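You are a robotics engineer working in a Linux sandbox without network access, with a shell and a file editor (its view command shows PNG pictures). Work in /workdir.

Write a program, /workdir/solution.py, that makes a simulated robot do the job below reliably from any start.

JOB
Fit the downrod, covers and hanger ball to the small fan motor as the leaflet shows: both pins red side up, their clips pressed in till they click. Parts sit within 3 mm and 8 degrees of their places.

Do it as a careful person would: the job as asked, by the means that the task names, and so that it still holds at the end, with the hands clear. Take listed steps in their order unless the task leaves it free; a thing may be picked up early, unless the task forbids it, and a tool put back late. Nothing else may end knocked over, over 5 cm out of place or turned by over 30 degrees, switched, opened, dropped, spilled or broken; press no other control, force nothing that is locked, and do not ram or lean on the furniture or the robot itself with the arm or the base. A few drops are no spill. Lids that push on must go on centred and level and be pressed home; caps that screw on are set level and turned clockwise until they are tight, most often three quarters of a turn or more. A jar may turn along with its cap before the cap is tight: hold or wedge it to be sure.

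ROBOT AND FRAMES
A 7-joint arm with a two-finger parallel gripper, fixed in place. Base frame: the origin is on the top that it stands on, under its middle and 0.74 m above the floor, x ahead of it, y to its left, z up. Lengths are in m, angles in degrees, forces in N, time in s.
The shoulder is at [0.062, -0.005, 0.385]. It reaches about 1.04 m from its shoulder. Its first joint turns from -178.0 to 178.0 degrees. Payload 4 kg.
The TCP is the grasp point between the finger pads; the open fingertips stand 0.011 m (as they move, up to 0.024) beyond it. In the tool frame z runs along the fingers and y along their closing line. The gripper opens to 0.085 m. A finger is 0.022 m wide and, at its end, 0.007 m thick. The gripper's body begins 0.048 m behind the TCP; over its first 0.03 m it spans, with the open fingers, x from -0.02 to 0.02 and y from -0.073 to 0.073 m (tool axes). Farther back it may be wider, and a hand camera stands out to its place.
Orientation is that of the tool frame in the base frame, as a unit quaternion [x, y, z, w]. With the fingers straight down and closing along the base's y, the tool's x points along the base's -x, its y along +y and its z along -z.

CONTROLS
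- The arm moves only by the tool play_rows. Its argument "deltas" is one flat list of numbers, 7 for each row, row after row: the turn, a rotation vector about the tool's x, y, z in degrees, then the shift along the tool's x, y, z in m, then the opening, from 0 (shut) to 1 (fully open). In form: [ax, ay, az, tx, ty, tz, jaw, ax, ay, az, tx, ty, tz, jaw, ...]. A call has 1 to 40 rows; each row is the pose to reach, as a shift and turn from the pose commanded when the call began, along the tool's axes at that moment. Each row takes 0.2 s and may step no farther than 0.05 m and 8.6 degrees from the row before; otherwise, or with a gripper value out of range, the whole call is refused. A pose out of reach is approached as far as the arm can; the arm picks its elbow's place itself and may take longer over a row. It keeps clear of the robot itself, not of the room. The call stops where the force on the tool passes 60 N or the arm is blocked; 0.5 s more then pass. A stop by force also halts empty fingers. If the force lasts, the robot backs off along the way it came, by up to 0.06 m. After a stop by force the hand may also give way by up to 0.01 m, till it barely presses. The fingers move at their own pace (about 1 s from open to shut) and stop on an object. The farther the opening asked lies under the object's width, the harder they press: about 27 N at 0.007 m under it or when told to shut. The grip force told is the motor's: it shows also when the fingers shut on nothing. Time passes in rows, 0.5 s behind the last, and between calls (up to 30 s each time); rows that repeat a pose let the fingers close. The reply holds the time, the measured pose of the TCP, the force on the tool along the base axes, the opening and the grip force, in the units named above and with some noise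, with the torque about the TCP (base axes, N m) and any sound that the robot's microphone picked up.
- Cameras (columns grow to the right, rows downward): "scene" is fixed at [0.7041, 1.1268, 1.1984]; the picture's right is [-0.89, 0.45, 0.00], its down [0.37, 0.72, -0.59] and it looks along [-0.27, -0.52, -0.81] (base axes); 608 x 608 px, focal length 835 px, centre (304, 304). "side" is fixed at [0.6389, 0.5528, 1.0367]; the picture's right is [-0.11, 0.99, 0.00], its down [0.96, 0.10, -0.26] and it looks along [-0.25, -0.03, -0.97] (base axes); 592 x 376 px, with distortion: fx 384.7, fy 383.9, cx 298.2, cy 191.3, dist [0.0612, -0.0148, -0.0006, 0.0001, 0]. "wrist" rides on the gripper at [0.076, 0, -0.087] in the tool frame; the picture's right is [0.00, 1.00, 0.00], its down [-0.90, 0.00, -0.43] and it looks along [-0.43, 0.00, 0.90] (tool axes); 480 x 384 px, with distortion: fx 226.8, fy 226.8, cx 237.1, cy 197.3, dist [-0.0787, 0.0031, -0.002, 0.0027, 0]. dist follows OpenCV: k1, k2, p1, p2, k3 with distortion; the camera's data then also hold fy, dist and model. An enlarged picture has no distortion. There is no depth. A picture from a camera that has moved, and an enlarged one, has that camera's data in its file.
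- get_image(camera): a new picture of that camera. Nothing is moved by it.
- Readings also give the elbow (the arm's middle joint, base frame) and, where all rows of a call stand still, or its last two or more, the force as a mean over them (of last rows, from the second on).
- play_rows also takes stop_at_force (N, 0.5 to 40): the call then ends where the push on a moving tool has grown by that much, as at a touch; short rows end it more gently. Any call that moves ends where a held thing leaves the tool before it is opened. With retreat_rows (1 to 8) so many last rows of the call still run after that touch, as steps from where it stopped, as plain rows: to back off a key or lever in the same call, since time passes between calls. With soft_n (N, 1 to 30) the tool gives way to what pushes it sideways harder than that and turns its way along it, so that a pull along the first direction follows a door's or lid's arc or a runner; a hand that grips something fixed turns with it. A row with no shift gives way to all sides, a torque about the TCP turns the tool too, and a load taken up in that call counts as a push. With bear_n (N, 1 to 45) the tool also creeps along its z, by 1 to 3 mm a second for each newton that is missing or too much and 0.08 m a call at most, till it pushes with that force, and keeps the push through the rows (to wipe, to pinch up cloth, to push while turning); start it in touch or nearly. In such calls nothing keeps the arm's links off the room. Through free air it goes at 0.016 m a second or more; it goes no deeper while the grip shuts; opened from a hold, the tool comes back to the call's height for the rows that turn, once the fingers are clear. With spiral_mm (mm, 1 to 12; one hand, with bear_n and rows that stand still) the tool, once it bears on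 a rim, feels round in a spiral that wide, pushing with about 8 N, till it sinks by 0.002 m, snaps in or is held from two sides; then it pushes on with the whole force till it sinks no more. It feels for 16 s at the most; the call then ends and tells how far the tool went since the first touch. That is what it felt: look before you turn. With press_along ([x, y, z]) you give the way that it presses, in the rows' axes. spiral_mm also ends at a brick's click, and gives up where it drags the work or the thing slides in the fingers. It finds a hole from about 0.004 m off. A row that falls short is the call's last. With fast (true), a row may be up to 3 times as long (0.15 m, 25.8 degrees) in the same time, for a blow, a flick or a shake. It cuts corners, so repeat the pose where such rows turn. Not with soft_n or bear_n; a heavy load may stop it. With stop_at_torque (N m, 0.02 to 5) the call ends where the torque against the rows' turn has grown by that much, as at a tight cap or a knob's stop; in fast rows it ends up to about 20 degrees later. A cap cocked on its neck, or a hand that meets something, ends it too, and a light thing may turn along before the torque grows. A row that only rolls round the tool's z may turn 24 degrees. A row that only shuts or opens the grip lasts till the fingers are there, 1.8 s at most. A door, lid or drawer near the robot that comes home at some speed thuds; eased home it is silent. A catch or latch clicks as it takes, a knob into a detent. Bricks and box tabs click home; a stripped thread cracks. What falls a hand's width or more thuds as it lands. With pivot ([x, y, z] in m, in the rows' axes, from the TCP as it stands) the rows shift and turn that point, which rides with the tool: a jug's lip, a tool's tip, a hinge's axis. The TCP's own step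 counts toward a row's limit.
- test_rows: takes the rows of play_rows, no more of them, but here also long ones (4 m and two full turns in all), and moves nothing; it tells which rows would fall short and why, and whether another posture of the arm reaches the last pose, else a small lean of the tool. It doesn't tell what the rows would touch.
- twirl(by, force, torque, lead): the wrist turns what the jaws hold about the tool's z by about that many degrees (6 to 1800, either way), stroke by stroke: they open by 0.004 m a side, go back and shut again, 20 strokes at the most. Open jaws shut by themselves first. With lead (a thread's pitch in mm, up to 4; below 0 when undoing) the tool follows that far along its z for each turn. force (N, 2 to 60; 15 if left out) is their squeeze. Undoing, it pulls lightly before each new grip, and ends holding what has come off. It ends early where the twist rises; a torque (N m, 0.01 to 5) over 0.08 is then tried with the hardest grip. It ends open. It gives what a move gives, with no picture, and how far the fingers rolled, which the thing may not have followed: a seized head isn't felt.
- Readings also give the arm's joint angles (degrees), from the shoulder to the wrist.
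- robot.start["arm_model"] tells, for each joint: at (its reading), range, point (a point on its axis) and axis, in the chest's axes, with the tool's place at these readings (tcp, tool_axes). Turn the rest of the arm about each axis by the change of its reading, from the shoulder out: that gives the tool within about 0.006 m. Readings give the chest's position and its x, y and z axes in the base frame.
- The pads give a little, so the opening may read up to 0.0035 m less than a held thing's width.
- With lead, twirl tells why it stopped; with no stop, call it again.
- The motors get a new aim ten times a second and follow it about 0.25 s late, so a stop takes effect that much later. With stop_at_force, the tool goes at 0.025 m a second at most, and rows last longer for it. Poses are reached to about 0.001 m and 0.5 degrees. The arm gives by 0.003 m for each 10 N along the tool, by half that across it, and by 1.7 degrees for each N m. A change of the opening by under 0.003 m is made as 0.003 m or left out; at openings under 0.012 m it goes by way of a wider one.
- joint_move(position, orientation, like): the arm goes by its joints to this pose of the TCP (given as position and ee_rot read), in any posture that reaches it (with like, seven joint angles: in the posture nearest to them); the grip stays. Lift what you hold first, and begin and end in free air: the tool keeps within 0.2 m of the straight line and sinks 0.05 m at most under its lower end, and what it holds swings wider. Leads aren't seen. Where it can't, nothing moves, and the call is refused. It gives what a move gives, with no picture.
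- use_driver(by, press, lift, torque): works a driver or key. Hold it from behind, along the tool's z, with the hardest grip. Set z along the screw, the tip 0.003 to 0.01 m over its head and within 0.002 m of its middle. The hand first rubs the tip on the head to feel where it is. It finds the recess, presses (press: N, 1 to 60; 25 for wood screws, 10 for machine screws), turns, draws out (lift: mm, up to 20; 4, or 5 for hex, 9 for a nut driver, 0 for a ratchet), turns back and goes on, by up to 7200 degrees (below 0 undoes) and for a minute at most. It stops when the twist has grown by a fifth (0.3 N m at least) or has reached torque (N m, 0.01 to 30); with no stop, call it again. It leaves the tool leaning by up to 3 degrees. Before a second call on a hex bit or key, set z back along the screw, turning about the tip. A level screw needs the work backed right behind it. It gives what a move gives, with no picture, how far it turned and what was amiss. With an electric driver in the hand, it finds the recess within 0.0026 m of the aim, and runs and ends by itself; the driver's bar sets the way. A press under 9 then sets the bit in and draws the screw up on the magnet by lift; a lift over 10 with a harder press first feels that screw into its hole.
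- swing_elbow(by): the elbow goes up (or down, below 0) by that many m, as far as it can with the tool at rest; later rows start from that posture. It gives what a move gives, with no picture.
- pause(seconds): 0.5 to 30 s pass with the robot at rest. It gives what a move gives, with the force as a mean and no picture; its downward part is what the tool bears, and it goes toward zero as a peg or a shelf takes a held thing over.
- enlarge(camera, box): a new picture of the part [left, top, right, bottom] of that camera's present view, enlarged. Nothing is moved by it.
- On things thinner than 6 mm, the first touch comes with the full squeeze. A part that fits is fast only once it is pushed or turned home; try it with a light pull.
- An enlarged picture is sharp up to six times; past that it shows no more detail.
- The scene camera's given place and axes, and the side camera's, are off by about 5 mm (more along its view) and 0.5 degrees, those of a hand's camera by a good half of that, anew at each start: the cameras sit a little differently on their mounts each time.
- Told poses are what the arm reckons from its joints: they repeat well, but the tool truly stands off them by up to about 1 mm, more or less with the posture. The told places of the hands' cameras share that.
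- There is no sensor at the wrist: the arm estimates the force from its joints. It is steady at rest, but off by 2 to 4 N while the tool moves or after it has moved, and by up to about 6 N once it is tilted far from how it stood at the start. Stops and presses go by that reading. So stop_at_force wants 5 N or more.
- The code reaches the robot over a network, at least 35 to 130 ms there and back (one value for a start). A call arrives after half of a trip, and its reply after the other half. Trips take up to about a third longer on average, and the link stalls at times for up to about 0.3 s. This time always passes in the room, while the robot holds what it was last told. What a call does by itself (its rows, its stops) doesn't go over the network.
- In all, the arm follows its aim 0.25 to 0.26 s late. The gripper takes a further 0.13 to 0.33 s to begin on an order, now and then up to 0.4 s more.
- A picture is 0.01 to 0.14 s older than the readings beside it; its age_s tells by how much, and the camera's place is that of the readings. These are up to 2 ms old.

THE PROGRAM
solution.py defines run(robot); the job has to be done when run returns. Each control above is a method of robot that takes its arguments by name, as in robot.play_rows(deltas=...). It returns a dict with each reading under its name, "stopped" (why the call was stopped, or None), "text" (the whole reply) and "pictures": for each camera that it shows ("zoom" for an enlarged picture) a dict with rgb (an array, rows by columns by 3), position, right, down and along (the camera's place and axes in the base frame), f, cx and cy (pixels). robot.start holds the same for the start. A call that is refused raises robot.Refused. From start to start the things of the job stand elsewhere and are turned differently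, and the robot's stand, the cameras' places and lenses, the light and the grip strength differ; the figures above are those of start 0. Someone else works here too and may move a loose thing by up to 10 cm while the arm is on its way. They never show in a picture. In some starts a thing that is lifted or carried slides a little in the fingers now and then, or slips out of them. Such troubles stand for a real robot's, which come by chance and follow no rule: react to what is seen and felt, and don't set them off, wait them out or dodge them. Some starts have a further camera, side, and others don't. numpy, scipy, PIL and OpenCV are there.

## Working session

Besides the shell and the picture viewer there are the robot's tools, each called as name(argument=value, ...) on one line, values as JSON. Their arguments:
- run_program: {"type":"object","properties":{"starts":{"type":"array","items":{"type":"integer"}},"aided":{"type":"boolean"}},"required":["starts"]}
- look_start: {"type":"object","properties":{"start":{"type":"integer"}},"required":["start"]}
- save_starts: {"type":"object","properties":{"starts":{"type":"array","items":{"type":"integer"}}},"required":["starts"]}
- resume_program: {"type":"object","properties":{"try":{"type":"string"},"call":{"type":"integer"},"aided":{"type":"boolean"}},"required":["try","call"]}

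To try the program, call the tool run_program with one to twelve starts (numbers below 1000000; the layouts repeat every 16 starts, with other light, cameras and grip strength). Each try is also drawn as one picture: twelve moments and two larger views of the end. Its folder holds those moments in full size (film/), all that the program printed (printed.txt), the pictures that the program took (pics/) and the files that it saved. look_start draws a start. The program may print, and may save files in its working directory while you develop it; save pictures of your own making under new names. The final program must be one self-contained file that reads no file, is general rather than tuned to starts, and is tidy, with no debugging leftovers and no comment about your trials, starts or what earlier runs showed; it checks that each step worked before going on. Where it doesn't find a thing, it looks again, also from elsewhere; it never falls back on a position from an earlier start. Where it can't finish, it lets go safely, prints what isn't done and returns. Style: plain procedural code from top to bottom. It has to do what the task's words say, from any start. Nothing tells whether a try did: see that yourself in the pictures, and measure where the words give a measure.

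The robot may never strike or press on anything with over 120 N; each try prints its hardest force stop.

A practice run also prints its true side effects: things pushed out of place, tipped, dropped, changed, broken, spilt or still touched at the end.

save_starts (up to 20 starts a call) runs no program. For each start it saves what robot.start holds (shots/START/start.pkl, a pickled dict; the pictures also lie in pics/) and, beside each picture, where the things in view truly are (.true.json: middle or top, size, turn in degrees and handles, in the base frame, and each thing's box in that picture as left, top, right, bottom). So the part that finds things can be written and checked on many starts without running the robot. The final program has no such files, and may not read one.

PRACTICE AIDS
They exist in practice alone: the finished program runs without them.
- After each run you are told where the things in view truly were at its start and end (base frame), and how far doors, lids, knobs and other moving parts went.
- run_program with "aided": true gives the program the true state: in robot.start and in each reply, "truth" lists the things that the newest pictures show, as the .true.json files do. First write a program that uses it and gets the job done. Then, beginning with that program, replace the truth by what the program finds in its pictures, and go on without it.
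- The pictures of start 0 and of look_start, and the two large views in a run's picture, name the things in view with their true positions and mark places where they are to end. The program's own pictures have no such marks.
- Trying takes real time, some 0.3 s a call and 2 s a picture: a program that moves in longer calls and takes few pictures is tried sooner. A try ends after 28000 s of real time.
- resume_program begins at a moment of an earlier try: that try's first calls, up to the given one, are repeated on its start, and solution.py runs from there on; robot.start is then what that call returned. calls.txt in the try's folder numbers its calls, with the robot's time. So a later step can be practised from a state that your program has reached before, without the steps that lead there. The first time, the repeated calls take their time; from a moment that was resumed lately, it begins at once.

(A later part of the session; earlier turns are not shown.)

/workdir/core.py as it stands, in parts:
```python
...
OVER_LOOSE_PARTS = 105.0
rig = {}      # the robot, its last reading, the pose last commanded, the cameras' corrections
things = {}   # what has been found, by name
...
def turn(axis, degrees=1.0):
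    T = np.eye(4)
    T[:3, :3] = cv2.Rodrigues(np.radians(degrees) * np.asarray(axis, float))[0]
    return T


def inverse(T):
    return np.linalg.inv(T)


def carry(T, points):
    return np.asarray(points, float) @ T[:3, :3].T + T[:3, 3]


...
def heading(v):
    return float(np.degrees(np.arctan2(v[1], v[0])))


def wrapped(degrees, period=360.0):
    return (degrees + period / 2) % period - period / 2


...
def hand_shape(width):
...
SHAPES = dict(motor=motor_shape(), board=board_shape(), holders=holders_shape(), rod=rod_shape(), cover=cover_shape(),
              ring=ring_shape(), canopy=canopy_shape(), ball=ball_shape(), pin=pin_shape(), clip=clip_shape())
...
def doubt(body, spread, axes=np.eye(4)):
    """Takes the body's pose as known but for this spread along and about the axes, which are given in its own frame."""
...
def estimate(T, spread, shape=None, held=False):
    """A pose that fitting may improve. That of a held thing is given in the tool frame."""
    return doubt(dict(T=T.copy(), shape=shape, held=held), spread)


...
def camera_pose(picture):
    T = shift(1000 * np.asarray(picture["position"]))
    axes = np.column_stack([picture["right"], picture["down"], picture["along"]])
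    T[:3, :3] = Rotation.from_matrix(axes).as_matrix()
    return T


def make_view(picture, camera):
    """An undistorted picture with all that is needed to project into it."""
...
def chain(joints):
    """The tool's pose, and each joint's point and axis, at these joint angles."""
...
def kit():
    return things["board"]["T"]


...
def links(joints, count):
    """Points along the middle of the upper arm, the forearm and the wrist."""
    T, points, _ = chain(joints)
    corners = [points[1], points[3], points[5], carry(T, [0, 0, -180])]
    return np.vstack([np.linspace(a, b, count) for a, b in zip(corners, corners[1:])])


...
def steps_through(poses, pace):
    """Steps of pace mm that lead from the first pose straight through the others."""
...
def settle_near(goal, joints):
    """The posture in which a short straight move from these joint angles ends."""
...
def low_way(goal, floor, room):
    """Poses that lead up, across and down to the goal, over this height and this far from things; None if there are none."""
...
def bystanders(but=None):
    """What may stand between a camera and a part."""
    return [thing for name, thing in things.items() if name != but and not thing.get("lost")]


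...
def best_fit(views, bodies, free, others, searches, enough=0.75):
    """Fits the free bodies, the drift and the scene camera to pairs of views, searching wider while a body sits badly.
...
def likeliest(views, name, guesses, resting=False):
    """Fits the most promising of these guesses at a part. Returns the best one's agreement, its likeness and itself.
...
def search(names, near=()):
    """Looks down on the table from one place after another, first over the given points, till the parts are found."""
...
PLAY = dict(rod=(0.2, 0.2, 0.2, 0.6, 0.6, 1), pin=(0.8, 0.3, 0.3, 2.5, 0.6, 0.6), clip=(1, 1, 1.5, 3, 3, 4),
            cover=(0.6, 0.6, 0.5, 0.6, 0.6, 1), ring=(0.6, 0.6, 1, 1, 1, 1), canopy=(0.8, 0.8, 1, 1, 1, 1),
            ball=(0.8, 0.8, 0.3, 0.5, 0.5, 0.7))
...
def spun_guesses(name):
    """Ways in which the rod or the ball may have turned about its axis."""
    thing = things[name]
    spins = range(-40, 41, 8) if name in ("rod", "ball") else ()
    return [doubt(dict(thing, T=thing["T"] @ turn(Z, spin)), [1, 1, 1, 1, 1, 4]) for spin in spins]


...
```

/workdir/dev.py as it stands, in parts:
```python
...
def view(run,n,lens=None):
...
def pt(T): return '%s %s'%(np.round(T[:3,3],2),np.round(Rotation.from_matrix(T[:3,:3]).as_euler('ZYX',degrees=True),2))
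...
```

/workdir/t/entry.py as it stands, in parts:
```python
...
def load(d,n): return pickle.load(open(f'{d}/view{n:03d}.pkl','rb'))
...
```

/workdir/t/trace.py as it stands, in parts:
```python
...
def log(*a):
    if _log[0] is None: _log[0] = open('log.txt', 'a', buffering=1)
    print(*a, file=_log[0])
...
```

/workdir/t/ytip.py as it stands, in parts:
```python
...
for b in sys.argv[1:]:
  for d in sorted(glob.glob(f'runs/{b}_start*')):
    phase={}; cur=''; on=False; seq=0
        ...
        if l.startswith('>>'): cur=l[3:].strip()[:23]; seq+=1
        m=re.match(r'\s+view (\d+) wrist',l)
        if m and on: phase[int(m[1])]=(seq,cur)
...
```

run_program(starts=[309,311], aided=true)

```text
start 309: the program ran to its end; ended at 1207 s after 715 calls; force stops 0; side effects: none; picture: runs/045_start309/film.png
truly, at the start (base frame, m): short downrod middle [0.588, 0.281, 0.085], turned 70.0 degrees; cross pin middle [0.589, 0.347, 0.014], turned 33.0 degrees; coupling cover middle [0.824, 0.292, 0.053], turned 8.0 degrees; trim ring middle [0.232, -0.176, 0.005], turned 54.0 degrees; white canopy middle [0.303, -0.006, 0.035], turned -169.0 degrees; hanger ball middle [0.666, 0.345, 0.035], turned 15.0 degrees; cross pin middle [0.765, 0.092, 0.011], turned 10.0 degrees; spring clip middle [0.445, -0.112, 0.034], turned 45.0 degrees; small fan motor middle [0.511, 0.112, 0.066], turned 45.0 degrees; green kit board middle [0.532, 0.091, 0.017], turned 45.0 degrees; downrod leaflet middle [0.333, 0.325, 0.133], turned 49.0 degrees
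truly, at the end (base frame, m): short downrod middle [0.511, 0.112, 0.167], turned 46.0 degrees; cross pin middle [0.51, 0.112, 0.107], turned 45.0 degrees; coupling cover middle [0.511, 0.112, 0.126], turned -21.0 degrees; trim ring middle [0.511, 0.112, 0.149], turned 174.0 degrees; white canopy middle [0.51, 0.111, 0.181], turned -49.0 degrees; hanger ball middle [0.511, 0.112, 0.22], turned 46.0 degrees; cross pin middle [0.511, 0.112, 0.227], turned 46.0 degrees; spring clip middle [0.494, 0.099, 0.237], turned 46.0 degrees; small fan motor middle [0.51, 0.112, 0.066], turned 45.0 degrees; green kit board middle [0.532, 0.091, 0.017], turned 45.0 degrees; downrod leaflet middle [0.333, 0.325, 0.133], turned 49.0 degrees
Trying again: the fingers did not close on the upper pin.

start 311: the program ran to its end; ended at 956 s after 611 calls; force stops 0; side effects: none; picture: runs/045_start311/film.png
truly, at the start (base frame, m): short downrod middle [0.217, 0.615, 0.085], turned 115.0 degrees; cross pin middle [0.278, 0.588, 0.014], turned -106.0 degrees; coupling cover middle [0.47, 0.771, 0.051], turned 128.0 degrees; trim ring middle [0.481, 0.341, 0.012], turned -15.0 degrees; white canopy middle [0.318, 0.097, 0.035], turned -140.0 degrees; hanger ball middle [0.227, 0.715, 0.035], turned 60.0 degrees; cross pin middle [0.369, 0.649, 0.014], turned -32.0 degrees; spring clip middle [0.394, 0.296, 0.034], turned 90.0 degrees
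truly, at the end (base frame, m): short downrod middle [0.282, 0.44, 0.167], turned 91.0 degrees; cross pin middle [0.282, 0.441, 0.107], turned 90.0 degrees; coupling cover middle [0.282, 0.439, 0.126], turned 128.0 degrees; trim ring middle [0.282, 0.439, 0.149], turned 16.0 degrees; white canopy middle [0.281, 0.439, 0.181], turned 12.0 degrees; hanger ball middle [0.282, 0.439, 0.22], turned 90.0 degrees; cross pin middle [0.282, 0.44, 0.227], turned 90.0 degrees; spring clip middle [0.28, 0.419, 0.238], turned 91.0 degrees; small fan motor middle [0.282, 0.44, 0.066], turned 90.0 degrees; green kit board middle [0.312, 0.44, 0.017], turned 90.0 degrees; downrod leaflet middle [0.006, 0.464, 0.133], turned 85.0 degrees
```

```bash
cd /workdir; python3 -m t.lowroll2 045; sed -n '/DONE ball/,/push_through upper/p' runs/045_start309/log.txt | grep "PLAN\|>>\|TROUBLE\|LOW\|RECOG\|joint\|SLID" | cut -c1-190; python3 - <<'EOF'
import json,glob,numpy as np
# camera tracks of both runs of 309, to see where they part
c,s=np.cos(np.radians(45)),np.sin(np.radians(45)); R=np.array([[c,s,0],[-s,c,0],[0,0,1]])
for f in sorted(glob.glob('/workdir/runs/045_start309/pics/*_zoom.json')):
    n=int(f.split('/')[-1][:3])
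    if 490<=n<=700:
        j=json.load(open(f))
        if j['position'][2]<.6: print(n,np.round(1000*R@(np.array(j['position'])-[.511,.112,0])).astype(int), 'az %.0f'%np.degrees(np.arctan2(*(R@j['right'])[1::-1])),end='; ')
EOF
```

```text
045 309 cover off [ 0.7 -0.7] []1
045 311 cover off [-1. -0.] []2 [push_through upper pin]0
PLAN upper pin cpu 0 None
PLAN upper pin cpu 17 ('[-26.1 -25.    0. ] [-35.   0. -90.]', 'w 6 cost 58', 'place [  95.2 -143.9   17.1] [-14.4  10.4 -88.4]')
>> pick upper pin
 #446 joint  t 700.6 [ 161.5 -192.8  340.1] [ -35.4  -24.5 -178.2] F [-1.  -0.   0.7] w 20.1   [ 6 41  0 64 -4 51  6]
TROUBLE the fingers did not close on the upper pin
>> recover upper pin
 #460 joint  t 721.4 [ 23.8  -4.3 341.1] [ -30.1   -5.1 -179.9] F [-0.1 -0.1 -1.5] w 20.1   [13 24 -2 89  1 62 -1]
>> search
 #466 joint  t 726.3 [ 125.4 -162.6  353.8] [-37.4  -9.8 179.9] F [-0.4  0.4  0.4] w 20.1   [ 8 44  1 50 -1 75  0]
RECOGNISE upper pin False True [ 182.1 -207.1   16.5] [-32.9  -6.6  90. ] cpu 7
RECOGNISE upper pin False True [ 147.5 -188.5   20. ] [-61.8  90.   31.1] cpu 7
RECOGNISE upper pin False True [  35.3 -185.2   20. ] [-61.8  90.   31.1] cpu 8
RECOGNISE upper pin True True [ 185.8 -200.7   20. ] [ -61.8   90.  -160.9] cpu 8
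PLAN upper pin cpu 0 None
PLAN upper pin cpu 9 ('[ 5.5 28.3 -6.6] [-90.  65.   0.]', 'w 11 cost 38', 'place [  94.  -147.7   15.3] [-28.8  -2.4  87.8]')
>> pick upper pin
 #482 joint  t 788.0 [ 186.3 -199.8  130.2] [ 59.8  26.9 177.6] F [-0.4  0.1  0.6] w 22.0   [19 77 -1 27 29 77 80]
PLAN upper pin cpu 0 None
PLAN upper pin cpu 8 None
PLAN upper pin cpu 0 None
PLAN upper pin cpu 8 None
>> search
 #488 joint  t 826.5 [ 124.  -166.   355.1] [ -37.6  -10.2 -180. ] F [-0.1 -0.5 -1.8] w 22.0   [ 7 44  1 51 -1 75  1]
RECOGNISE upper pin False True [ 182.6 -206.7   16.5] [-32.9  -6.6  90. ] cpu 8
RECOGNISE upper pin False True [ 147.5 -188.4   20. ] [-61.8  90.   31.1] cpu 9
RECOGNISE upper pin False True [  36.1 -185.6   20. ] [-61.8  90.   31.1] cpu 7
RECOGNISE upper pin False True [ -36.1 -185.3   20. ] [-61.8  90.   19.1] cpu 7
 #502 joint  t 874.3 [182.9 -28.1 355. ] [-25.  -10.4 179.9] F [-0.6 -0.2 -0.6] w 22.0   [19 41 -2 57  2 72 -1]
RECOGNISE upper pin True True [ 182.4 -204.4   16.5] [-32.9  -6.6 180. ] cpu 8
PLAN upper pin cpu 0 None
PLAN upper pin cpu 15 ('[-22.5 -21.5 -12.4] [-17.5   9.8 -61.5]', 'w 6 cost 156', 'place [  93.7 -148.    16.7] [-30.4   7.6 -87.7]')
>> pick upper pin
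 #511 joint  t 915.6 [ 142.3 -226.2  160.1] [ -41.    -9.4 -147.6] F [ 0.1  1.5 -0.9] w 16.0   [-10  70  -2  40 -34  72  28]
>> lift upper pin
>> lay_down upper pin
LOW upper pin [86, 86, 84, 84] cpu 0
>> let_go upper pin
 #537 joint  t 957.4 [  88.5 -145.2  170.9] [ -38.1  -10.1 -179.9] F [ 0.3 -0.3 -2.3] w 16.0   [ 6 48 -1 78  1 43  0]
RECOGNISE upper pin True True [  94.4 -147.6   16. ] [-30.6   7.3 -87.8] cpu 6
PLAN upper pin cpu 0 None
PLAN upper pin cpu 3 ('[  5.5 -21.2  19.8] [ 90. -45. 180.]', 'w 11 cost 24', 'place [  86.7 -154.4   16.5] [-64.9  -6.6   0. ]')
>> pick upper pin
 #543 joint  t 974.4 [ 105.3 -131.5  249.6] [ 52.5  43.  174.4] F [ 1.3  1.  -0.5] w 22.0   [28 57  0 59 43 79 57]
>> lift upper pin
>> lay_down upper pin
LOW upper pin [81, 81, 80, 80] cpu 0
>> let_go upper pin
 #569 joint  t 1023.8 [  71.5 -132.1  177.3] [  -5.3  -17.8 -168.2] F [-0.1 -2.3 -0.7] w 22.0   [-20  54 -32  78   6  47  39]
 #570 joint  t 1026.5 [  88.1 -145.5  250. ] [ -38.3   -9.9 -180. ] F [ 0.  -1.6 -1.4] w 22.0   [ 6 43 -1 74  1 54 -1]
RECOGNISE upper pin True True [  87.1 -154.1   16.3] [-65.   -6.4   0.3] cpu 5
PLAN upper pin cpu 5 ('[11.5  0.  21.7] [  0.   0. 180.]', 'w 12 cost -12', 'direct short 0 roll 0')
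>> pick upper pin
 #577 joint  t 1043.3 [  89.6 -163.1  129.8] [ -65.3   -6.3 -178.6] F [-0.6 -0.9  0.6] w 23.9   [  6  55   0  71   2  47 -28]
>> lift upper pin
>> bring_in upper pin
LOW upper pin [309, 309, 307, 247] cpu 3
>> show_pin upper pin
SLID? upper pin False
>> push_through upper pin
493 [ 187 -215  193] az -125; 498 [ 185 -218  162] az -124; 507 [ 84 -40 433] az -120; 509 [ 84 -40 433] az -120; 513 [ 173 -200  453] az -127; 514 [ 173 -200  453] az -127; 515 [ 173 -200  453] az -127; 516 [ 173 -200  453] az -127; 517 [ 173 -200  453] az -127; 519 [ 173 -200  453] az -127; 522 [ 173 -200  453] az -127; 524 [ 173 -200  453] az -127; 532 [ 238 -107  124] az -29; 537 [ 172 -204  453] az -128; 538 [ 172 -204  453] az -128; 539 [ 172 -204  453] az -128; 540 [ 172 -204  453] az -128; 541 [ 172 -204  453] az -128; 544 [ 172 -204  453] az -128; 546 [ 172 -204  453] az -128; 548 [ 172 -204  453] az -128; 552 [238 -55 453] az -115; 553 [238 -55 453] az -115; 554 [238 -55 453] az -115; 555 [238 -55 453] az -115; 556 [238 -55 453] az -115; 563 [ 159 -304  154] az -125; 567 [ 170 -290  128] az -126; 576 [ 167 -194  160] az -126; 580 [  84 -229  168] az -126; 589 [ 136 -184  269] az -128; 596 [169 -36  94] az -33; 600 [169 -37  57] az -34; 609 [268  31  90] az -34; 613 [  56 -162  195] az -65; 624 [ 135 -184  266] az -128; 632 [ 116 -226  179] az -155; 636 [ 119 -224  149] az -155; 644 [ 214 -156  179] az -155; 648 [162  -1 335] az -90; 652 [160 -37 334] az -114; 656 [162   0 335] az -89; 658 [162   0 335] az -89; 662 [153   1 337] az -89; 666 [150   1 337] az -89; 672 [130   2 337] az -89; 674 [130   2 337] az -89; 678 [109   1 337] az -89; 680 [109   1 337] az -89; 684 [101   1 337] az -89; 686 [101   1 337] az -89; 691 [101   1 387] az -89; 697 [-352 -112  156] az 90; 
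```

```bash
cd /workdir && rm -f v/a.png; python3 -m t.sheet 044_start309 6 260 509 521 528 537 543 556 560 568 577 581 588 592 601 605 616 623 627 635 637 641 536 567 615 634
```

```text
(no output)
```

View /workdir/v/a.png

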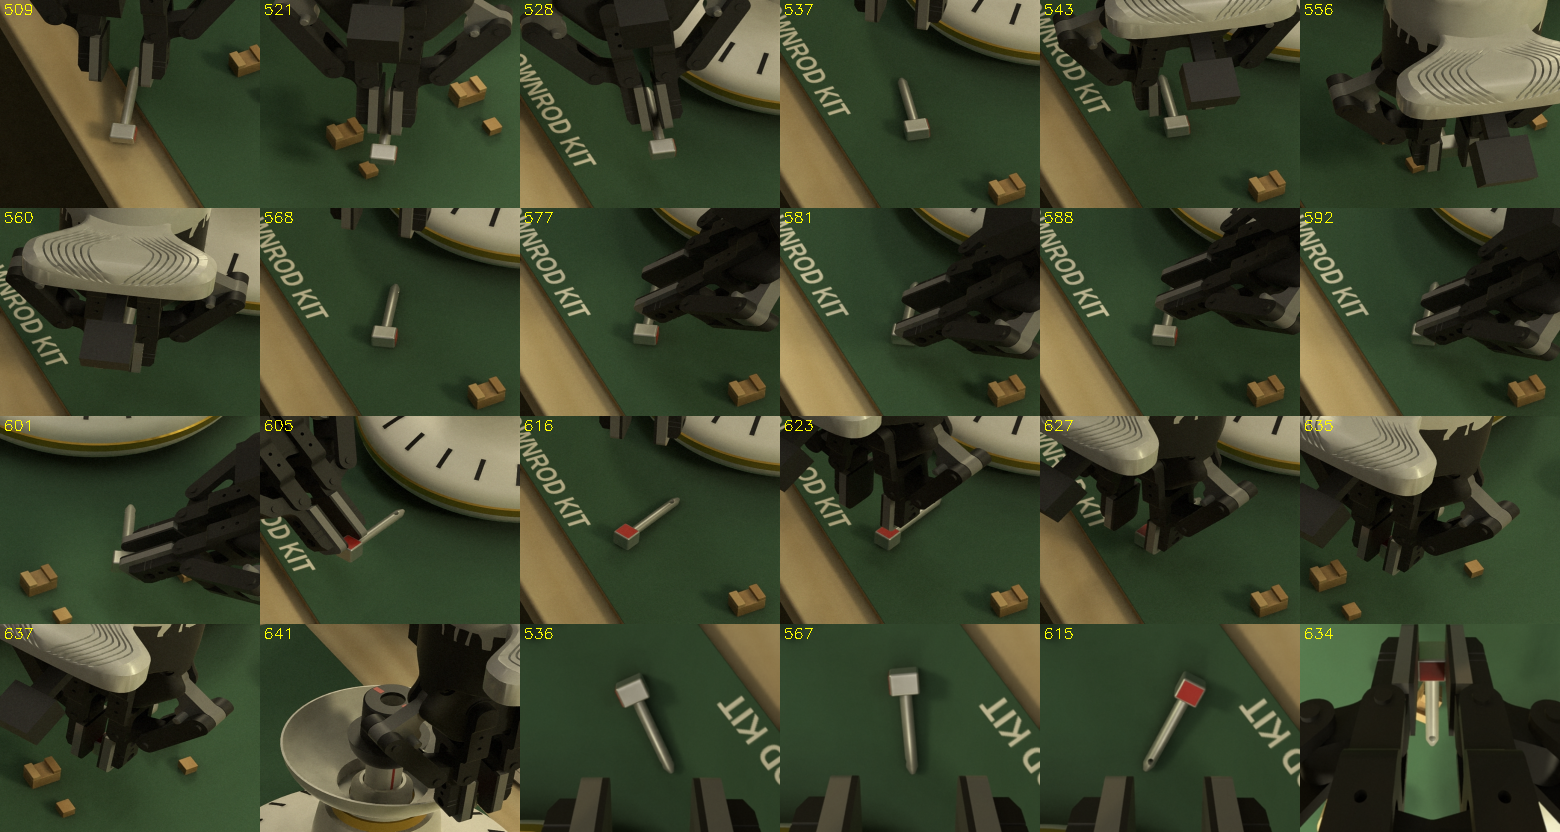

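```bash
cd /workdir && cat dev.py | head -70; cat t/spun.py | head -40
```

```text
import json,numpy as np,cv2
from PIL import Image
def load(path):
    c=json.load(open(path[:-4]+'.json')); c={k:(np.array(v) if isinstance(v,list) else v) for k,v in c.items()}
    c['rgb']=np.array(Image.open(path).convert('RGB')); return c
def pr(c,P):
    d=np.array(P)-c['position']; z=d@c['along']
    return np.stack([c['f']*(d@c['right'])/z+c['cx']-.5,c['f']*(d@c['down'])/z+c['cy']-.5],-1)
def rect(c,O,ex,ey,xr,yr,res=0.1,grid=5,shift=(0,0)):
    """rectified picture on a plane, mm grid"""
    xs=np.arange(xr[0],xr[1],res); ys=np.arange(yr[1],yr[0],-res)
    X,Y=np.meshgrid(xs,ys); P=np.array(O)+(X[...,None]*np.array(ex)+Y[...,None]*np.array(ey))/1000
    uv=(pr(c,P)+shift).astype(np.float32); im=cv2.remap(c['rgb'],uv[...,0],uv[...,1],cv2.INTER_CUBIC)
    ov=im.copy()
    for x in range(int(np.ceil(xr[0]/grid))*grid,int(xr[1]),grid):
        u=int(round((x-xr[0])/res)); cv2.line(ov,(u,0),(u,len(ys)),(0,255,255),1); 
    for y in range(int(np.ceil(yr[0]/grid))*grid,int(yr[1]),grid):
        v=int(round((yr[1]-y)/res)); cv2.line(ov,(0,v),(len(xs),v),(0,255,255),1)
    im=cv2.addWeighted(im,.75,ov,.25,0)
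    for x in range(int(np.ceil(xr[0]/grid))*grid,int(xr[1]),grid): cv2.putText(im,str(x),(int((x-xr[0])/res)+1,10),0,.35,(255,0,255))
    for y in range(int(np.ceil(yr[0]/grid))*grid,int(yr[1]),grid): cv2.putText(im,str(y),(0,int((yr[1]-y)/res)-1),0,.35,(255,0,255))
    return im
def tile(ims,cols,out):
    h=max(i.shape[0] for i in ims);w=max(i.shape[1] for i in ims)
    W=np.zeros((h*((len(ims)+cols-1)//cols),w*cols,3),np.uint8)
    for k,i in enumerate(ims): W[(k//cols)*h:(k//cols)*h+i.shape[0],(k%cols)*w:(k%cols)*w+i.shape[1]]=i
    Image.fromarray(W).save(out)
import pickle,core
from core import *
np.set_printoptions(precision=2,suppress=True,linewidth=200)
def lenses(): return dict(wrist=estimate(np.eye(4),[3,3,4,.3,.3,.3]),scene=estimate(np.eye(4),[5,5,10,.5,.5,.5]))
def view(run,n,lens=None):
    d=pickle.load(open(f'runs/{run}/view{n:03d}.pkl','rb')); p=d['picture']; p['rgb']=cv2.imdecode(p['rgb'],1)
    if lens is None:
        lens=lenses()
        for k in lens: lens[k]['T']=d['lens'][k]
    if 'arm' not in rig: set_up(types.SimpleNamespace(start=pickle.load(open('shots/0/start.pkl','rb'))))
    if 'arm' in d: rig['arm']=d['arm']
    rig['joints']=d['joints'] if 'joints' in d else (postures(d['tool'],np.zeros(7)) or [np.zeros(7)])[0]
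    rig.update(tool=d['tool'],width=d['width'],mount=d['mount'],lens=lens,drift=d.get('drift',np.eye(4)))
    v=make_view(p,d['camera']); v.update(id=n,things=d['things'],truth=d['truth'],call=d['call'],reading=d['tool']); return v
def draw(v,bodies=(),scale=1,others=(),text='',crop=None):
    im=cv2.resize(v['rgb'],None,fx=scale,fy=scale,interpolation=cv2.INTER_CUBIC if scale>1 else cv2.INTER_AREA)
    for b in bodies:
        P,T=outline(v,b,[o for o in others if o is not b])
        for u in (project(v,carry(placed(b,v),P))+.5)*scale-.5: im[min(int(round(u[1])),im.shape[0]-1),min(int(round(u[0])),im.shape[1]-1)]=(255,0,255)
    if crop: im=np.ascontiguousarray(im[int(crop[1]*scale):int(crop[3]*scale),int(crop[0]*scale):int(crop[2]*scale)])
    cv2.putText(im,f"{v.get('id','')} {text}",(2,12),0,.45,(0,255,255)); return im
def pt(T): return '%s %s'%(np.round(T[:3,3],2),np.round(Rotation.from_matrix(T[:3,:3]).as_euler('ZYX',degrees=True),2))
from scipy.spatial import cKDTree
from scipy.optimize import least_squares
def refine(pairs,unknowns,par,rebuild,reaches=(6,4,3,2),others=(),psig=2.0):
    """joint fit of poses and shape parameters; rebuild(par) resets the bodies' shapes"""
    keys=list(par); p00=np.array([par[k] for k in keys],float)
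    for reach in reaches:
        rebuild(par); obs=[]; pairs=[(v,b) for v,b in pairs if len(outline(v,b,[o for o in others if o is not b])[0])>3]
        for v,b in pairs:
            P,T=outline(v,b,[o for o in others if o is not b]); px,n=pixels_and_normals(v,b,P,T); o,c=nearest_edges(v,px,n,reach)
            obs.append((P,T,px+o[:,None]*n,n,np.sqrt(c)))
        T0=[u['T'].copy() for u in unknowns]; last=[None]
        def res(x):
            if last[0] is None or np.any(last[0]!=x[:len(keys)]):
                par.update(zip(keys,x)); rebuild(par); last[0]=x[:len(keys)].copy()
            out=[(x[:len(keys)]-p00)/psig]
            for i,u in enumerate(unknowns):
                d=x[len(keys)+6*i:][:6]; u['T']=T0[i]@shift(d[:3])@turn(d[3:]); E=inverse(u['prior'])@u['T']; out.append(np.r_[E[:3,3],turn_vector(E)]/u['spread'])
            for (v,b),(P,T,t,n,c) in zip(pairs,obs):
                Q,U=edges_from(b['shape'],carry(inverse(placed(b,v)),eye_pose(v)[:3,3]))
                j=cKDTree(np.c_[Q,3*U]).query(np.c_[P,3*T])[1]
                Q=Q[j]+U[j]*np.sum((P-Q[j])*U[j],1)[:,None]
# t.spun RUN id... : fits spun guesses of the ball to a pair of views
import sys
from dev import *
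run=sys.argv[1]
for n in map(int,sys.argv[2:]):
    w=view(run,n); s=view(run,n+1,rig['lens']); s['drift']=w['drift']; things.clear()
    for nm,(T,h) in w['things'].items(): things[nm]=estimate(T,[1]*6,SHAPES[nm.split()[-1]],h)
    b=things['ball']; before=best_fit([w,s],[doubt(b,[1,1,1,1,1,2])],[b],bystanders(),(0,))[0]
    q,l,body=likeliest([w,s],'ball',spun_guesses('ball'))
    K=inverse(kit()); tr=[round(wrapped(t['yaw']-heading(kit()[:3,0]),180)) for t in w['truth'] or [] if 'ball' in t['name']]
    print(n,'held' if b['held'] else 'rest','before %.2f yaw %.1f'%(before,heading((K@placed(b,w))[:3,0])),'after %.2f l %.2f yaw %.1f'%(q,l,heading((K@placed(body,w))[:3,0])),'true',tr)
```

```bash
cd /workdir && cat > t/spun2.py <<'EOF'
# the ball's spin search at the upper pin's first station and during its push: false alarms, and recovery from a wrong estimate
import sys,glob,re
from dev import *
def test(w,s,err):
    things.clear()
    for nm,(T,h) in w['things'].items(): things[nm]=estimate(T,[1]*6,SHAPES[nm.split()[-1]],h)
    b=things['ball']; b['T']=b['T']@turn(Z,err); T0=b['T']
    before=best_fit([w,s],[doubt(b,3*np.array(PLAY['ball']))],[b],bystanders(),(0,))[0]
    q,l,body=likeliest([w,s],'ball',spun_guesses('ball'))
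    return '%+d: %.2f>%.2f yaw %+.0f'%(err,before,q,wrapped(heading((inverse(things['motor']['T'])@body['T'])[:3,0]),180))
if sys.argv[1]=='real':
    for n,m in ((640,648),(664,672),(677,678)):
        w0=view('045_start309',[int(x) for x in re.findall(r'view (\d+) wrist',open('runs/045_start309/log.txt').read().split('>> bring_in upper pin')[1])][0])
        vs=[]
        for k,cam in ((n,'wrist'),(n+1,'scene')):
            v=make_view(load('runs/044_start309/pics/%03d_zoom.png'%k),cam); rig['tool']=v['tool']; vs.append(v)
        vs[1]['drift']=vs[0]['drift']; vs[0]['things']=w0['things']; print(n,test(*vs,0))
    sys.exit()
for b in sys.argv[1:]:
  for d in sorted(glob.glob(f'runs/{b}_start*')):
    L=open(d+'/log.txt').read()
    if '>> push_through upper pin' not in L: continue
    out=[]
    for key,errs in (('>> bring_in upper pin',(0,10,-20)),('>> push_through upper pin',(0,))):
        n=int(re.search(r'view (\d+) wrist',L.split(key)[-1])[1])
        w=view(d[5:],n); s=view(d[5:],n+1,rig['lens']); s['drift']=w['drift']
        out+=[test(w,s,e) for e in errs]
    print(d[5:].replace('_start',' '),' | '.join(out),flush=True)
EOF
python3 -m t.spun2 real; (timeout 450 python3 -m t.spun2 040 037 > m1.txt 2>&1 & timeout 450 python3 -m t.spun2 039 038 > m2.txt 2>&1; wait); cat m1.txt m2.txt
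```

```text
640 +0: 0.69>0.85 yaw +10
664 +0: 0.30>0.41 yaw -39
677 +0: 0.25>0.28 yaw +8
040 253 +0: 0.81>0.81 yaw -1 | +10: 0.63>0.81 yaw -1 | -20: 0.70>0.81 yaw -1 | +0: 0.86>0.86 yaw -0
040 260 +0: 0.89>0.90 yaw -1 | +10: 0.65>0.89 yaw -1 | -20: 0.61>0.89 yaw -1 | +0: 0.87>0.87 yaw -1
040 261 +0: 0.79>0.80 yaw +1 | +10: 0.70>0.81 yaw -13 | -20: 0.70>0.80 yaw +1 | +0: 0.86>0.86 yaw +2
040 267 +0: 0.93>0.93 yaw +0 | +10: 0.71>0.93 yaw +0 | -20: 0.69>0.93 yaw +0 | +0: 0.81>0.82 yaw +0
040 277 +0: 0.78>0.79 yaw -4 | +10: 0.59>0.78 yaw -4 | -20: 0.61>0.78 yaw -3 | +0: 0.88>0.88 yaw +0
040 279 +0: 0.91>0.91 yaw +2 | +10: 0.69>0.91 yaw +3 | -20: 0.68>0.91 yaw +3 | +0: 0.91>0.91 yaw -0
040 284 +0: 0.94>0.94 yaw -0 | +10: 0.74>0.94 yaw +0 | -20: 0.72>0.94 yaw +0 | +0: 0.87>0.89 yaw -0
040 293 +0: 0.86>0.87 yaw -1 | +10: 0.65>0.87 yaw -1 | -20: 0.60>0.87 yaw -1 | +0: 0.89>0.89 yaw -0
040 294 +0: 0.84>0.83 yaw +0 | +10: 0.65>0.85 yaw +1 | -20: 0.64>0.84 yaw -0 | +0: 0.87>0.87 yaw +1
040 295 +0: 0.87>0.87 yaw +0 | +10: 0.62>0.88 yaw +0 | -20: 0.60>0.88 yaw +1 | +0: 0.91>0.91 yaw +0
040 296 +0: 0.92>0.93 yaw -0 | +10: 0.69>0.93 yaw -0 | -20: 0.66>0.93 yaw -0 | +0: 0.91>0.91 yaw +0
037 264 +0: 0.95>0.95 yaw +1 | +10: 0.94>0.95 yaw +1 | -20: 0.70>0.95 yaw +1 | +0: 0.93>0.93 yaw -0
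037 265 +0: 0.81>0.81 yaw -1 | +10: 0.56>0.81 yaw +0 | -20: 0.57>0.81 yaw -1 | +0: 0.88>0.88 yaw -0
037 266 +0: 0.79>0.89 yaw +1 | +10: 0.60>0.89 yaw +1 | -20: 0.59>0.89 yaw +1 | +0: 0.89>0.89 yaw +0
037 267 +0: 0.93>0.93 yaw -0 | +10: 0.72>0.93 yaw -0 | -20: 0.69>0.93 yaw -0 | +0: 0.82>0.82 yaw -1
037 268 +0: 0.93>0.93 yaw +0 | +10: 0.70>0.93 yaw -0 | -20: 0.72>0.93 yaw -0 | +0: 0.84>0.84 yaw -1
037 269 +0: 0.86>0.86 yaw +1 | +10: 0.61>0.86 yaw +1 | -20: 0.62>0.86 yaw +1 | +0: 0.89>0.89 yaw -1
037 270 +0: 0.81>0.81 yaw +0 | +10: 0.59>0.80 yaw +0 | -20: 0.59>0.80 yaw +0 | +0: 0.87>0.87 yaw -0
037 271 +0: 0.82>0.83 yaw +0 | +10: 0.63>0.83 yaw +0 | -20: 0.65>0.82 yaw -0 | +0: 0.84>0.84 yaw +0
037 272 +0: 0.72>0.77 yaw +2 | +10: 0.64>0.77 yaw +2 | -20: 0.61>0.77 yaw +2 | +0: 0.88>0.89 yaw -0
037 273 +0: 0.88>0.88 yaw -0 | +10: 0.87>0.88 yaw -0 | -20: 0.70>0.88 yaw -0 | +0: 0.84>0.85 yaw +0
037 274 +0: 0.93>0.93 yaw -0 | +10: 0.72>0.93 yaw -0 | -20: 0.70>0.93 yaw -0 | +0: 0.87>0.86 yaw +0
037 275 +0: 0.93>0.93 yaw +0 | +10: 0.70>0.93 yaw +0 | -20: 0.73>0.93 yaw +0 | +0: 0.94>0.94 yaw +0
039 288 +0: 0.90>0.90 yaw -0 | +10: 0.90>0.90 yaw -0 | -20: 0.65>0.90 yaw -0 | +0: 0.93>0.93 yaw +1
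039 289 +0: 0.85>0.85 yaw +1 | +10: 0.65>0.85 yaw +1 | -20: 0.67>0.85 yaw +1 | +0: 0.85>0.85 yaw +0
039 290 +0: 0.94>0.94 yaw -0 | +10: 0.94>0.94 yaw -0 | -20: 0.72>0.94 yaw -0 | +0: 0.85>0.85 yaw +1
039 291 +0: 0.87>0.87 yaw +3 | +10: 0.64>0.87 yaw +3 | -20: 0.69>0.88 yaw +3 | +0: 0.91>0.91 yaw -0
039 292 +0: 0.84>0.84 yaw -2 | +10: 0.65>0.84 yaw -2 | -20: 0.66>0.84 yaw -2 | +0: 0.90>0.90 yaw -1
039 293 +0: 0.89>0.89 yaw +0 | +10: 0.68>0.89 yaw +1 | -20: 0.63>0.89 yaw +1 | +0: 0.88>0.88 yaw -0
039 294 +0: 0.87>0.87 yaw +0 | +10: 0.68>0.87 yaw +0 | -20: 0.67>0.87 yaw +0 | +0: 0.85>0.85 yaw +0
039 295 +0: 0.82>0.83 yaw +1 | +10: 0.64>0.84 yaw +1 | -20: 0.58>0.83 yaw +1 | +0: 0.93>0.93 yaw +0
039 296 +0: 0.92>0.92 yaw -2 | +10: 0.71>0.90 yaw +3 | -20: 0.70>0.90 yaw +3 | +0: 0.65>0.84 yaw +5
039 298 +0: 0.83>0.83 yaw -1 | +10: 0.61>0.83 yaw -1 | -20: 0.62>0.83 yaw -1 | +0: 0.86>0.86 yaw +0
039 299 +0: 0.84>0.77 yaw -12 | +10: 0.63>0.77 yaw -12 | -20: 0.61>0.77 yaw -11 | +0: 0.92>0.92 yaw +0
038 277 +0: 0.80>0.80 yaw -4 | +10: 0.57>0.80 yaw -4 | -20: 0.59>0.79 yaw -3 | +0: 0.88>0.88 yaw +2
038 278 +0: 0.79>0.86 yaw +0 | +10: 0.65>0.82 yaw +2 | -20: 0.68>0.86 yaw -0 | +0: 0.89>0.89 yaw -0
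038 279 +0: 0.92>0.91 yaw +2 | +10: 0.67>0.91 yaw +2 | -20: 0.65>0.91 yaw +2 | +0: 0.88>0.88 yaw -0
038 280 +0: 0.87>0.88 yaw +1 | +10: 0.66>0.88 yaw +1 | -20: 0.64>0.88 yaw +1 | +0: 0.86>0.86 yaw -0
038 281 +0: 0.73>0.88 yaw +0 | +10: 0.60>0.88 yaw +0 | -20: 0.59>0.88 yaw +0 | +0: 0.88>0.88 yaw -1
038 282 +0: 0.86>0.88 yaw -1 | +10: 0.85>0.87 yaw -1 | -20: 0.63>0.87 yaw -1 | +0: 0.90>0.90 yaw +1
038 283 +0: 0.94>0.94 yaw +0 | +10: 0.70>0.94 yaw +0 | -20: 0.69>0.94 yaw +0 | +0: 0.77>0.78 yaw -1
038 284 +0: 0.93>0.93 yaw +0 | +10: 0.72>0.93 yaw +0 | -20: 0.71>0.93 yaw +0 | +0: 0.89>0.89 yaw +0
038 285 +0: 0.86>0.86 yaw +0 | +10: 0.82>0.87 yaw -0 | -20: 0.69>0.87 yaw -0 | +0: 0.89>0.90 yaw +1
038 287 +0: 0.80>0.81 yaw -0 | +10: 0.59>0.80 yaw -0 | -20: 0.57>0.80 yaw -0 | +0: 0.89>0.89 yaw -0
```

```bash
cd /workdir && cat > t/brush.py <<'EOF'
import re,json,pickle
from dev import *
L=open('runs/045_start309/log.txt').read()
n=int(re.findall(r'view (\d+) wrist',L.split('>> bring_in upper pin')[1])[0]); w=view('045_start309',n)
for nm,(T,h) in w['things'].items(): things[nm]=estimate(T,[1]*6,SHAPES[nm.split()[-1]],False)
del things['upper pin']
def tool(k): return camera_pose(load('runs/044_start309/pics/%03d_zoom.png'%k))@inverse(rig['mount'])
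def gaps(q):
    T=chain(q)[0]; out=[]
    for nm in ('ball','canopy'):
        d=lambda P: things[nm]['shape']['distance'](carry(inverse(things[nm]['T']),P))
        fine=d(links(q,60)); out+=[fine.min()-50,int(fine.argmin()),d(carry(T,hand_shape(14)['skin'])).min()]
    return out
for seq,q in (((587,600,604),[28,57,0,59,43,79,57]),((512,520,527),[6,60,0,50,-4,51,6]),((547,555,559),[6,55,0,71,2,47,0]),((626,634),[6,55,0,71,2,47,-28])):
    q=np.array(q,float); q=settle_near(tool(seq[0]),q)
    for a,b in zip(seq,seq[1:]):
        rows=[]
        for T in steps_through([tool(a),tool(b)],15):
            q=settle_near(T,q); rows.append(gaps(q))
        r=np.array(rows); k=r[:,0].argmin(); print(a,b,'arm-ball %.0f (at %d)'%tuple(r[k,:2]),'hand-ball %.0f'%r[:,2].min(),'arm-canopy %.0f'%r[:,3].min(),'hand-canopy %.0f'%r[:,5].min(),np.round(q))
# the way in with the pin, and the swing after laying it down
rig['aim']=tool(634); rig['joints']=q; rig['width']=12
P=low_way(tool(640),OVER_LOOSE_PARTS,20); r=[]
for T in steps_through([rig['aim'],*P],6): q=settle_near(T,q); r.append(gaps(q))
r=np.array(r); print('way in',[pt(inverse(kit())@T) for T in P],r.min(axis=0).round(),r[-1].round())
qs=np.array([[-20,54,-32,78,6,47,39],[6,43,-1,74,1,54,-1]],float)
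print('swing',np.array([gaps(x) for x in np.linspace(*qs,30)]).min(axis=0).round())
EOF
python3 -m t.brush; grep -h -A14 ">> push_through" runs/0{37,38,39,40,45}_start*/log.txt > /dev/null; python3 - <<'EOF'
import glob,re,numpy as np
v=[]
for f in glob.glob('/workdir/runs/0[34][0-9]_start*/log.txt'):
    L=open(f).read()
    for m in re.finditer(r'>> push_through (\w+ pin)(.*?)>> (\w+)',L,re.S):
        r=re.findall(re.escape(m[1])+r' change.*misfit \[([^\]]*)\]',m[2])
        if r and m[3]=='let_go': v.append((float(r[-1].split()[1]),f.split('/')[3],m[1]))
v.sort(); print(len(v),'beside at let-go:',np.percentile([a for a,*_ in v],[50,90,99]),v[-5:])
EOF
```

```text
587 600 arm-ball 109 (at 179) hand-ball 101 arm-canopy 69 hand-canopy 61 [37. 90.  1. 17. 42. 92. 57.]
600 604 arm-ball 71 (at 172) hand-ball 77 arm-canopy 41 hand-canopy 41 [-45.  81. -56.  83.  20.  28.  84.]
512 520 arm-ball 61 (at 157) hand-ball 81 arm-canopy 36 hand-canopy 47 [12. 58. -1. 84. -8. 14.  5.]
520 527 arm-ball 47 (at 168) hand-ball 45 arm-canopy 22 hand-canopy 12 [-15.  55. -21.  95.   4.  12.  30.]
547 555 arm-ball 110 (at 175) hand-ball 100 arm-canopy 70 hand-canopy 62 [13. 73. -6. 40.  6. 64. 13.]
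555 559 arm-ball 106 (at 179) hand-ball 96 arm-canopy 73 hand-canopy 56 [ 8. 61. -1. 67.  5. 47.  1.]
626 634 arm-ball 99 (at 167) hand-ball 96 arm-canopy 60 hand-canopy 62 [ 17.  64.   1.  60.   1.  49. -37.]
way in ['[187.56 -95.55 248.54] [ -64.61   -6.78 -177.85]', '[187.56 -95.55 248.54] [ -64.61   -6.78 -177.85]', '[ 86.86   1.08 247.1 ] [   0.38    0.16 -179.43]', '[ 86.86   1.08 247.1 ] [   0.38    0.16 -179.43]'] [125. 179.  60.  93. 179.  23.] [150. 179.  60. 174. 179.  23.]
swing [126. 179.  79. 122. 179.  44.]
134 beside at let-go: [0.4   0.8   2.035] [(1.2, '040_start294', 'lower pin'), (1.3, '038_start285', 'upper pin'), (1.7, '039_start292', 'upper pin'), (2.2, '036_start261', 'upper pin'), (2.5, '039_start296', 'upper pin')]
```

```bash
cd /workdir; ls; cat build.sh; diff -rq src src_041 && echo same; wc -l src/*.py; cat edit.py
```

```text
__pycache__
build.sh
core.py
dev.py
e1.py
edit.py
final_044.py
lg.py
lib0.py
m1.txt
m2.txt
mont.py
ov.py
pics
resume.txt
runs
shots
sl.sh
solution.py
src
src_015
src_016
src_017
src_019
src_025
src_026
src_027
src_029
src_030
src_031
src_032
src_033
src_036
src_037
src_038
src_039
src_040
src_041
src_v1
src_v2
start0
stress.json
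sv.py
t
tab.py
v
#!/bin/bash
# build.sh [test.py]: concatenates src into solution.py (with dev tracing and a test's run() if given); always refreshes core.py
cd /workdir; cat src/*.py > core.py
if [ -n "$1" ]; then cat core.py t/trace.py $1 > solution.py; else cp core.py solution.py; fi
python3 -m py_compile solution.py
same
   114 src/a_head.py
   140 src/b_shapes.py
    94 src/b_shapes2.py
   283 src/c_vision.py
   433 src/d_arm.py
   299 src/e_plan.py
    91 src/f_kit.py
   259 src/g_find.py
   986 src/h_fit.py
  2699 total
def sub(path, a, b, n=1):
    path='/workdir/src/'+path if '/' not in path else path
    s=open(path).read(); assert s.count(a)==1 or (n==0 and s.count(a)), (path,s.count(a),a); open(path,'w').write(s.replace(a,b))
def redef(path, name, text):
    """replace a top-level function"""
    import re
    path='/workdir/src/'+path; s=open(path).read()
    m=re.search(r'^def %s\(.*?(?=^\S|\Z)'%name, s, re.S|re.M); 
    a=s.index('def %s('%name); m=re.compile(r'\n(?=\S)').search(s,a+4); b=m.end() if m else len(s)
    open(path,'w').write(s[:a]+(text.strip('\n')+('\n\n\n' if m else '\n') if text else '')+s[b:])
```

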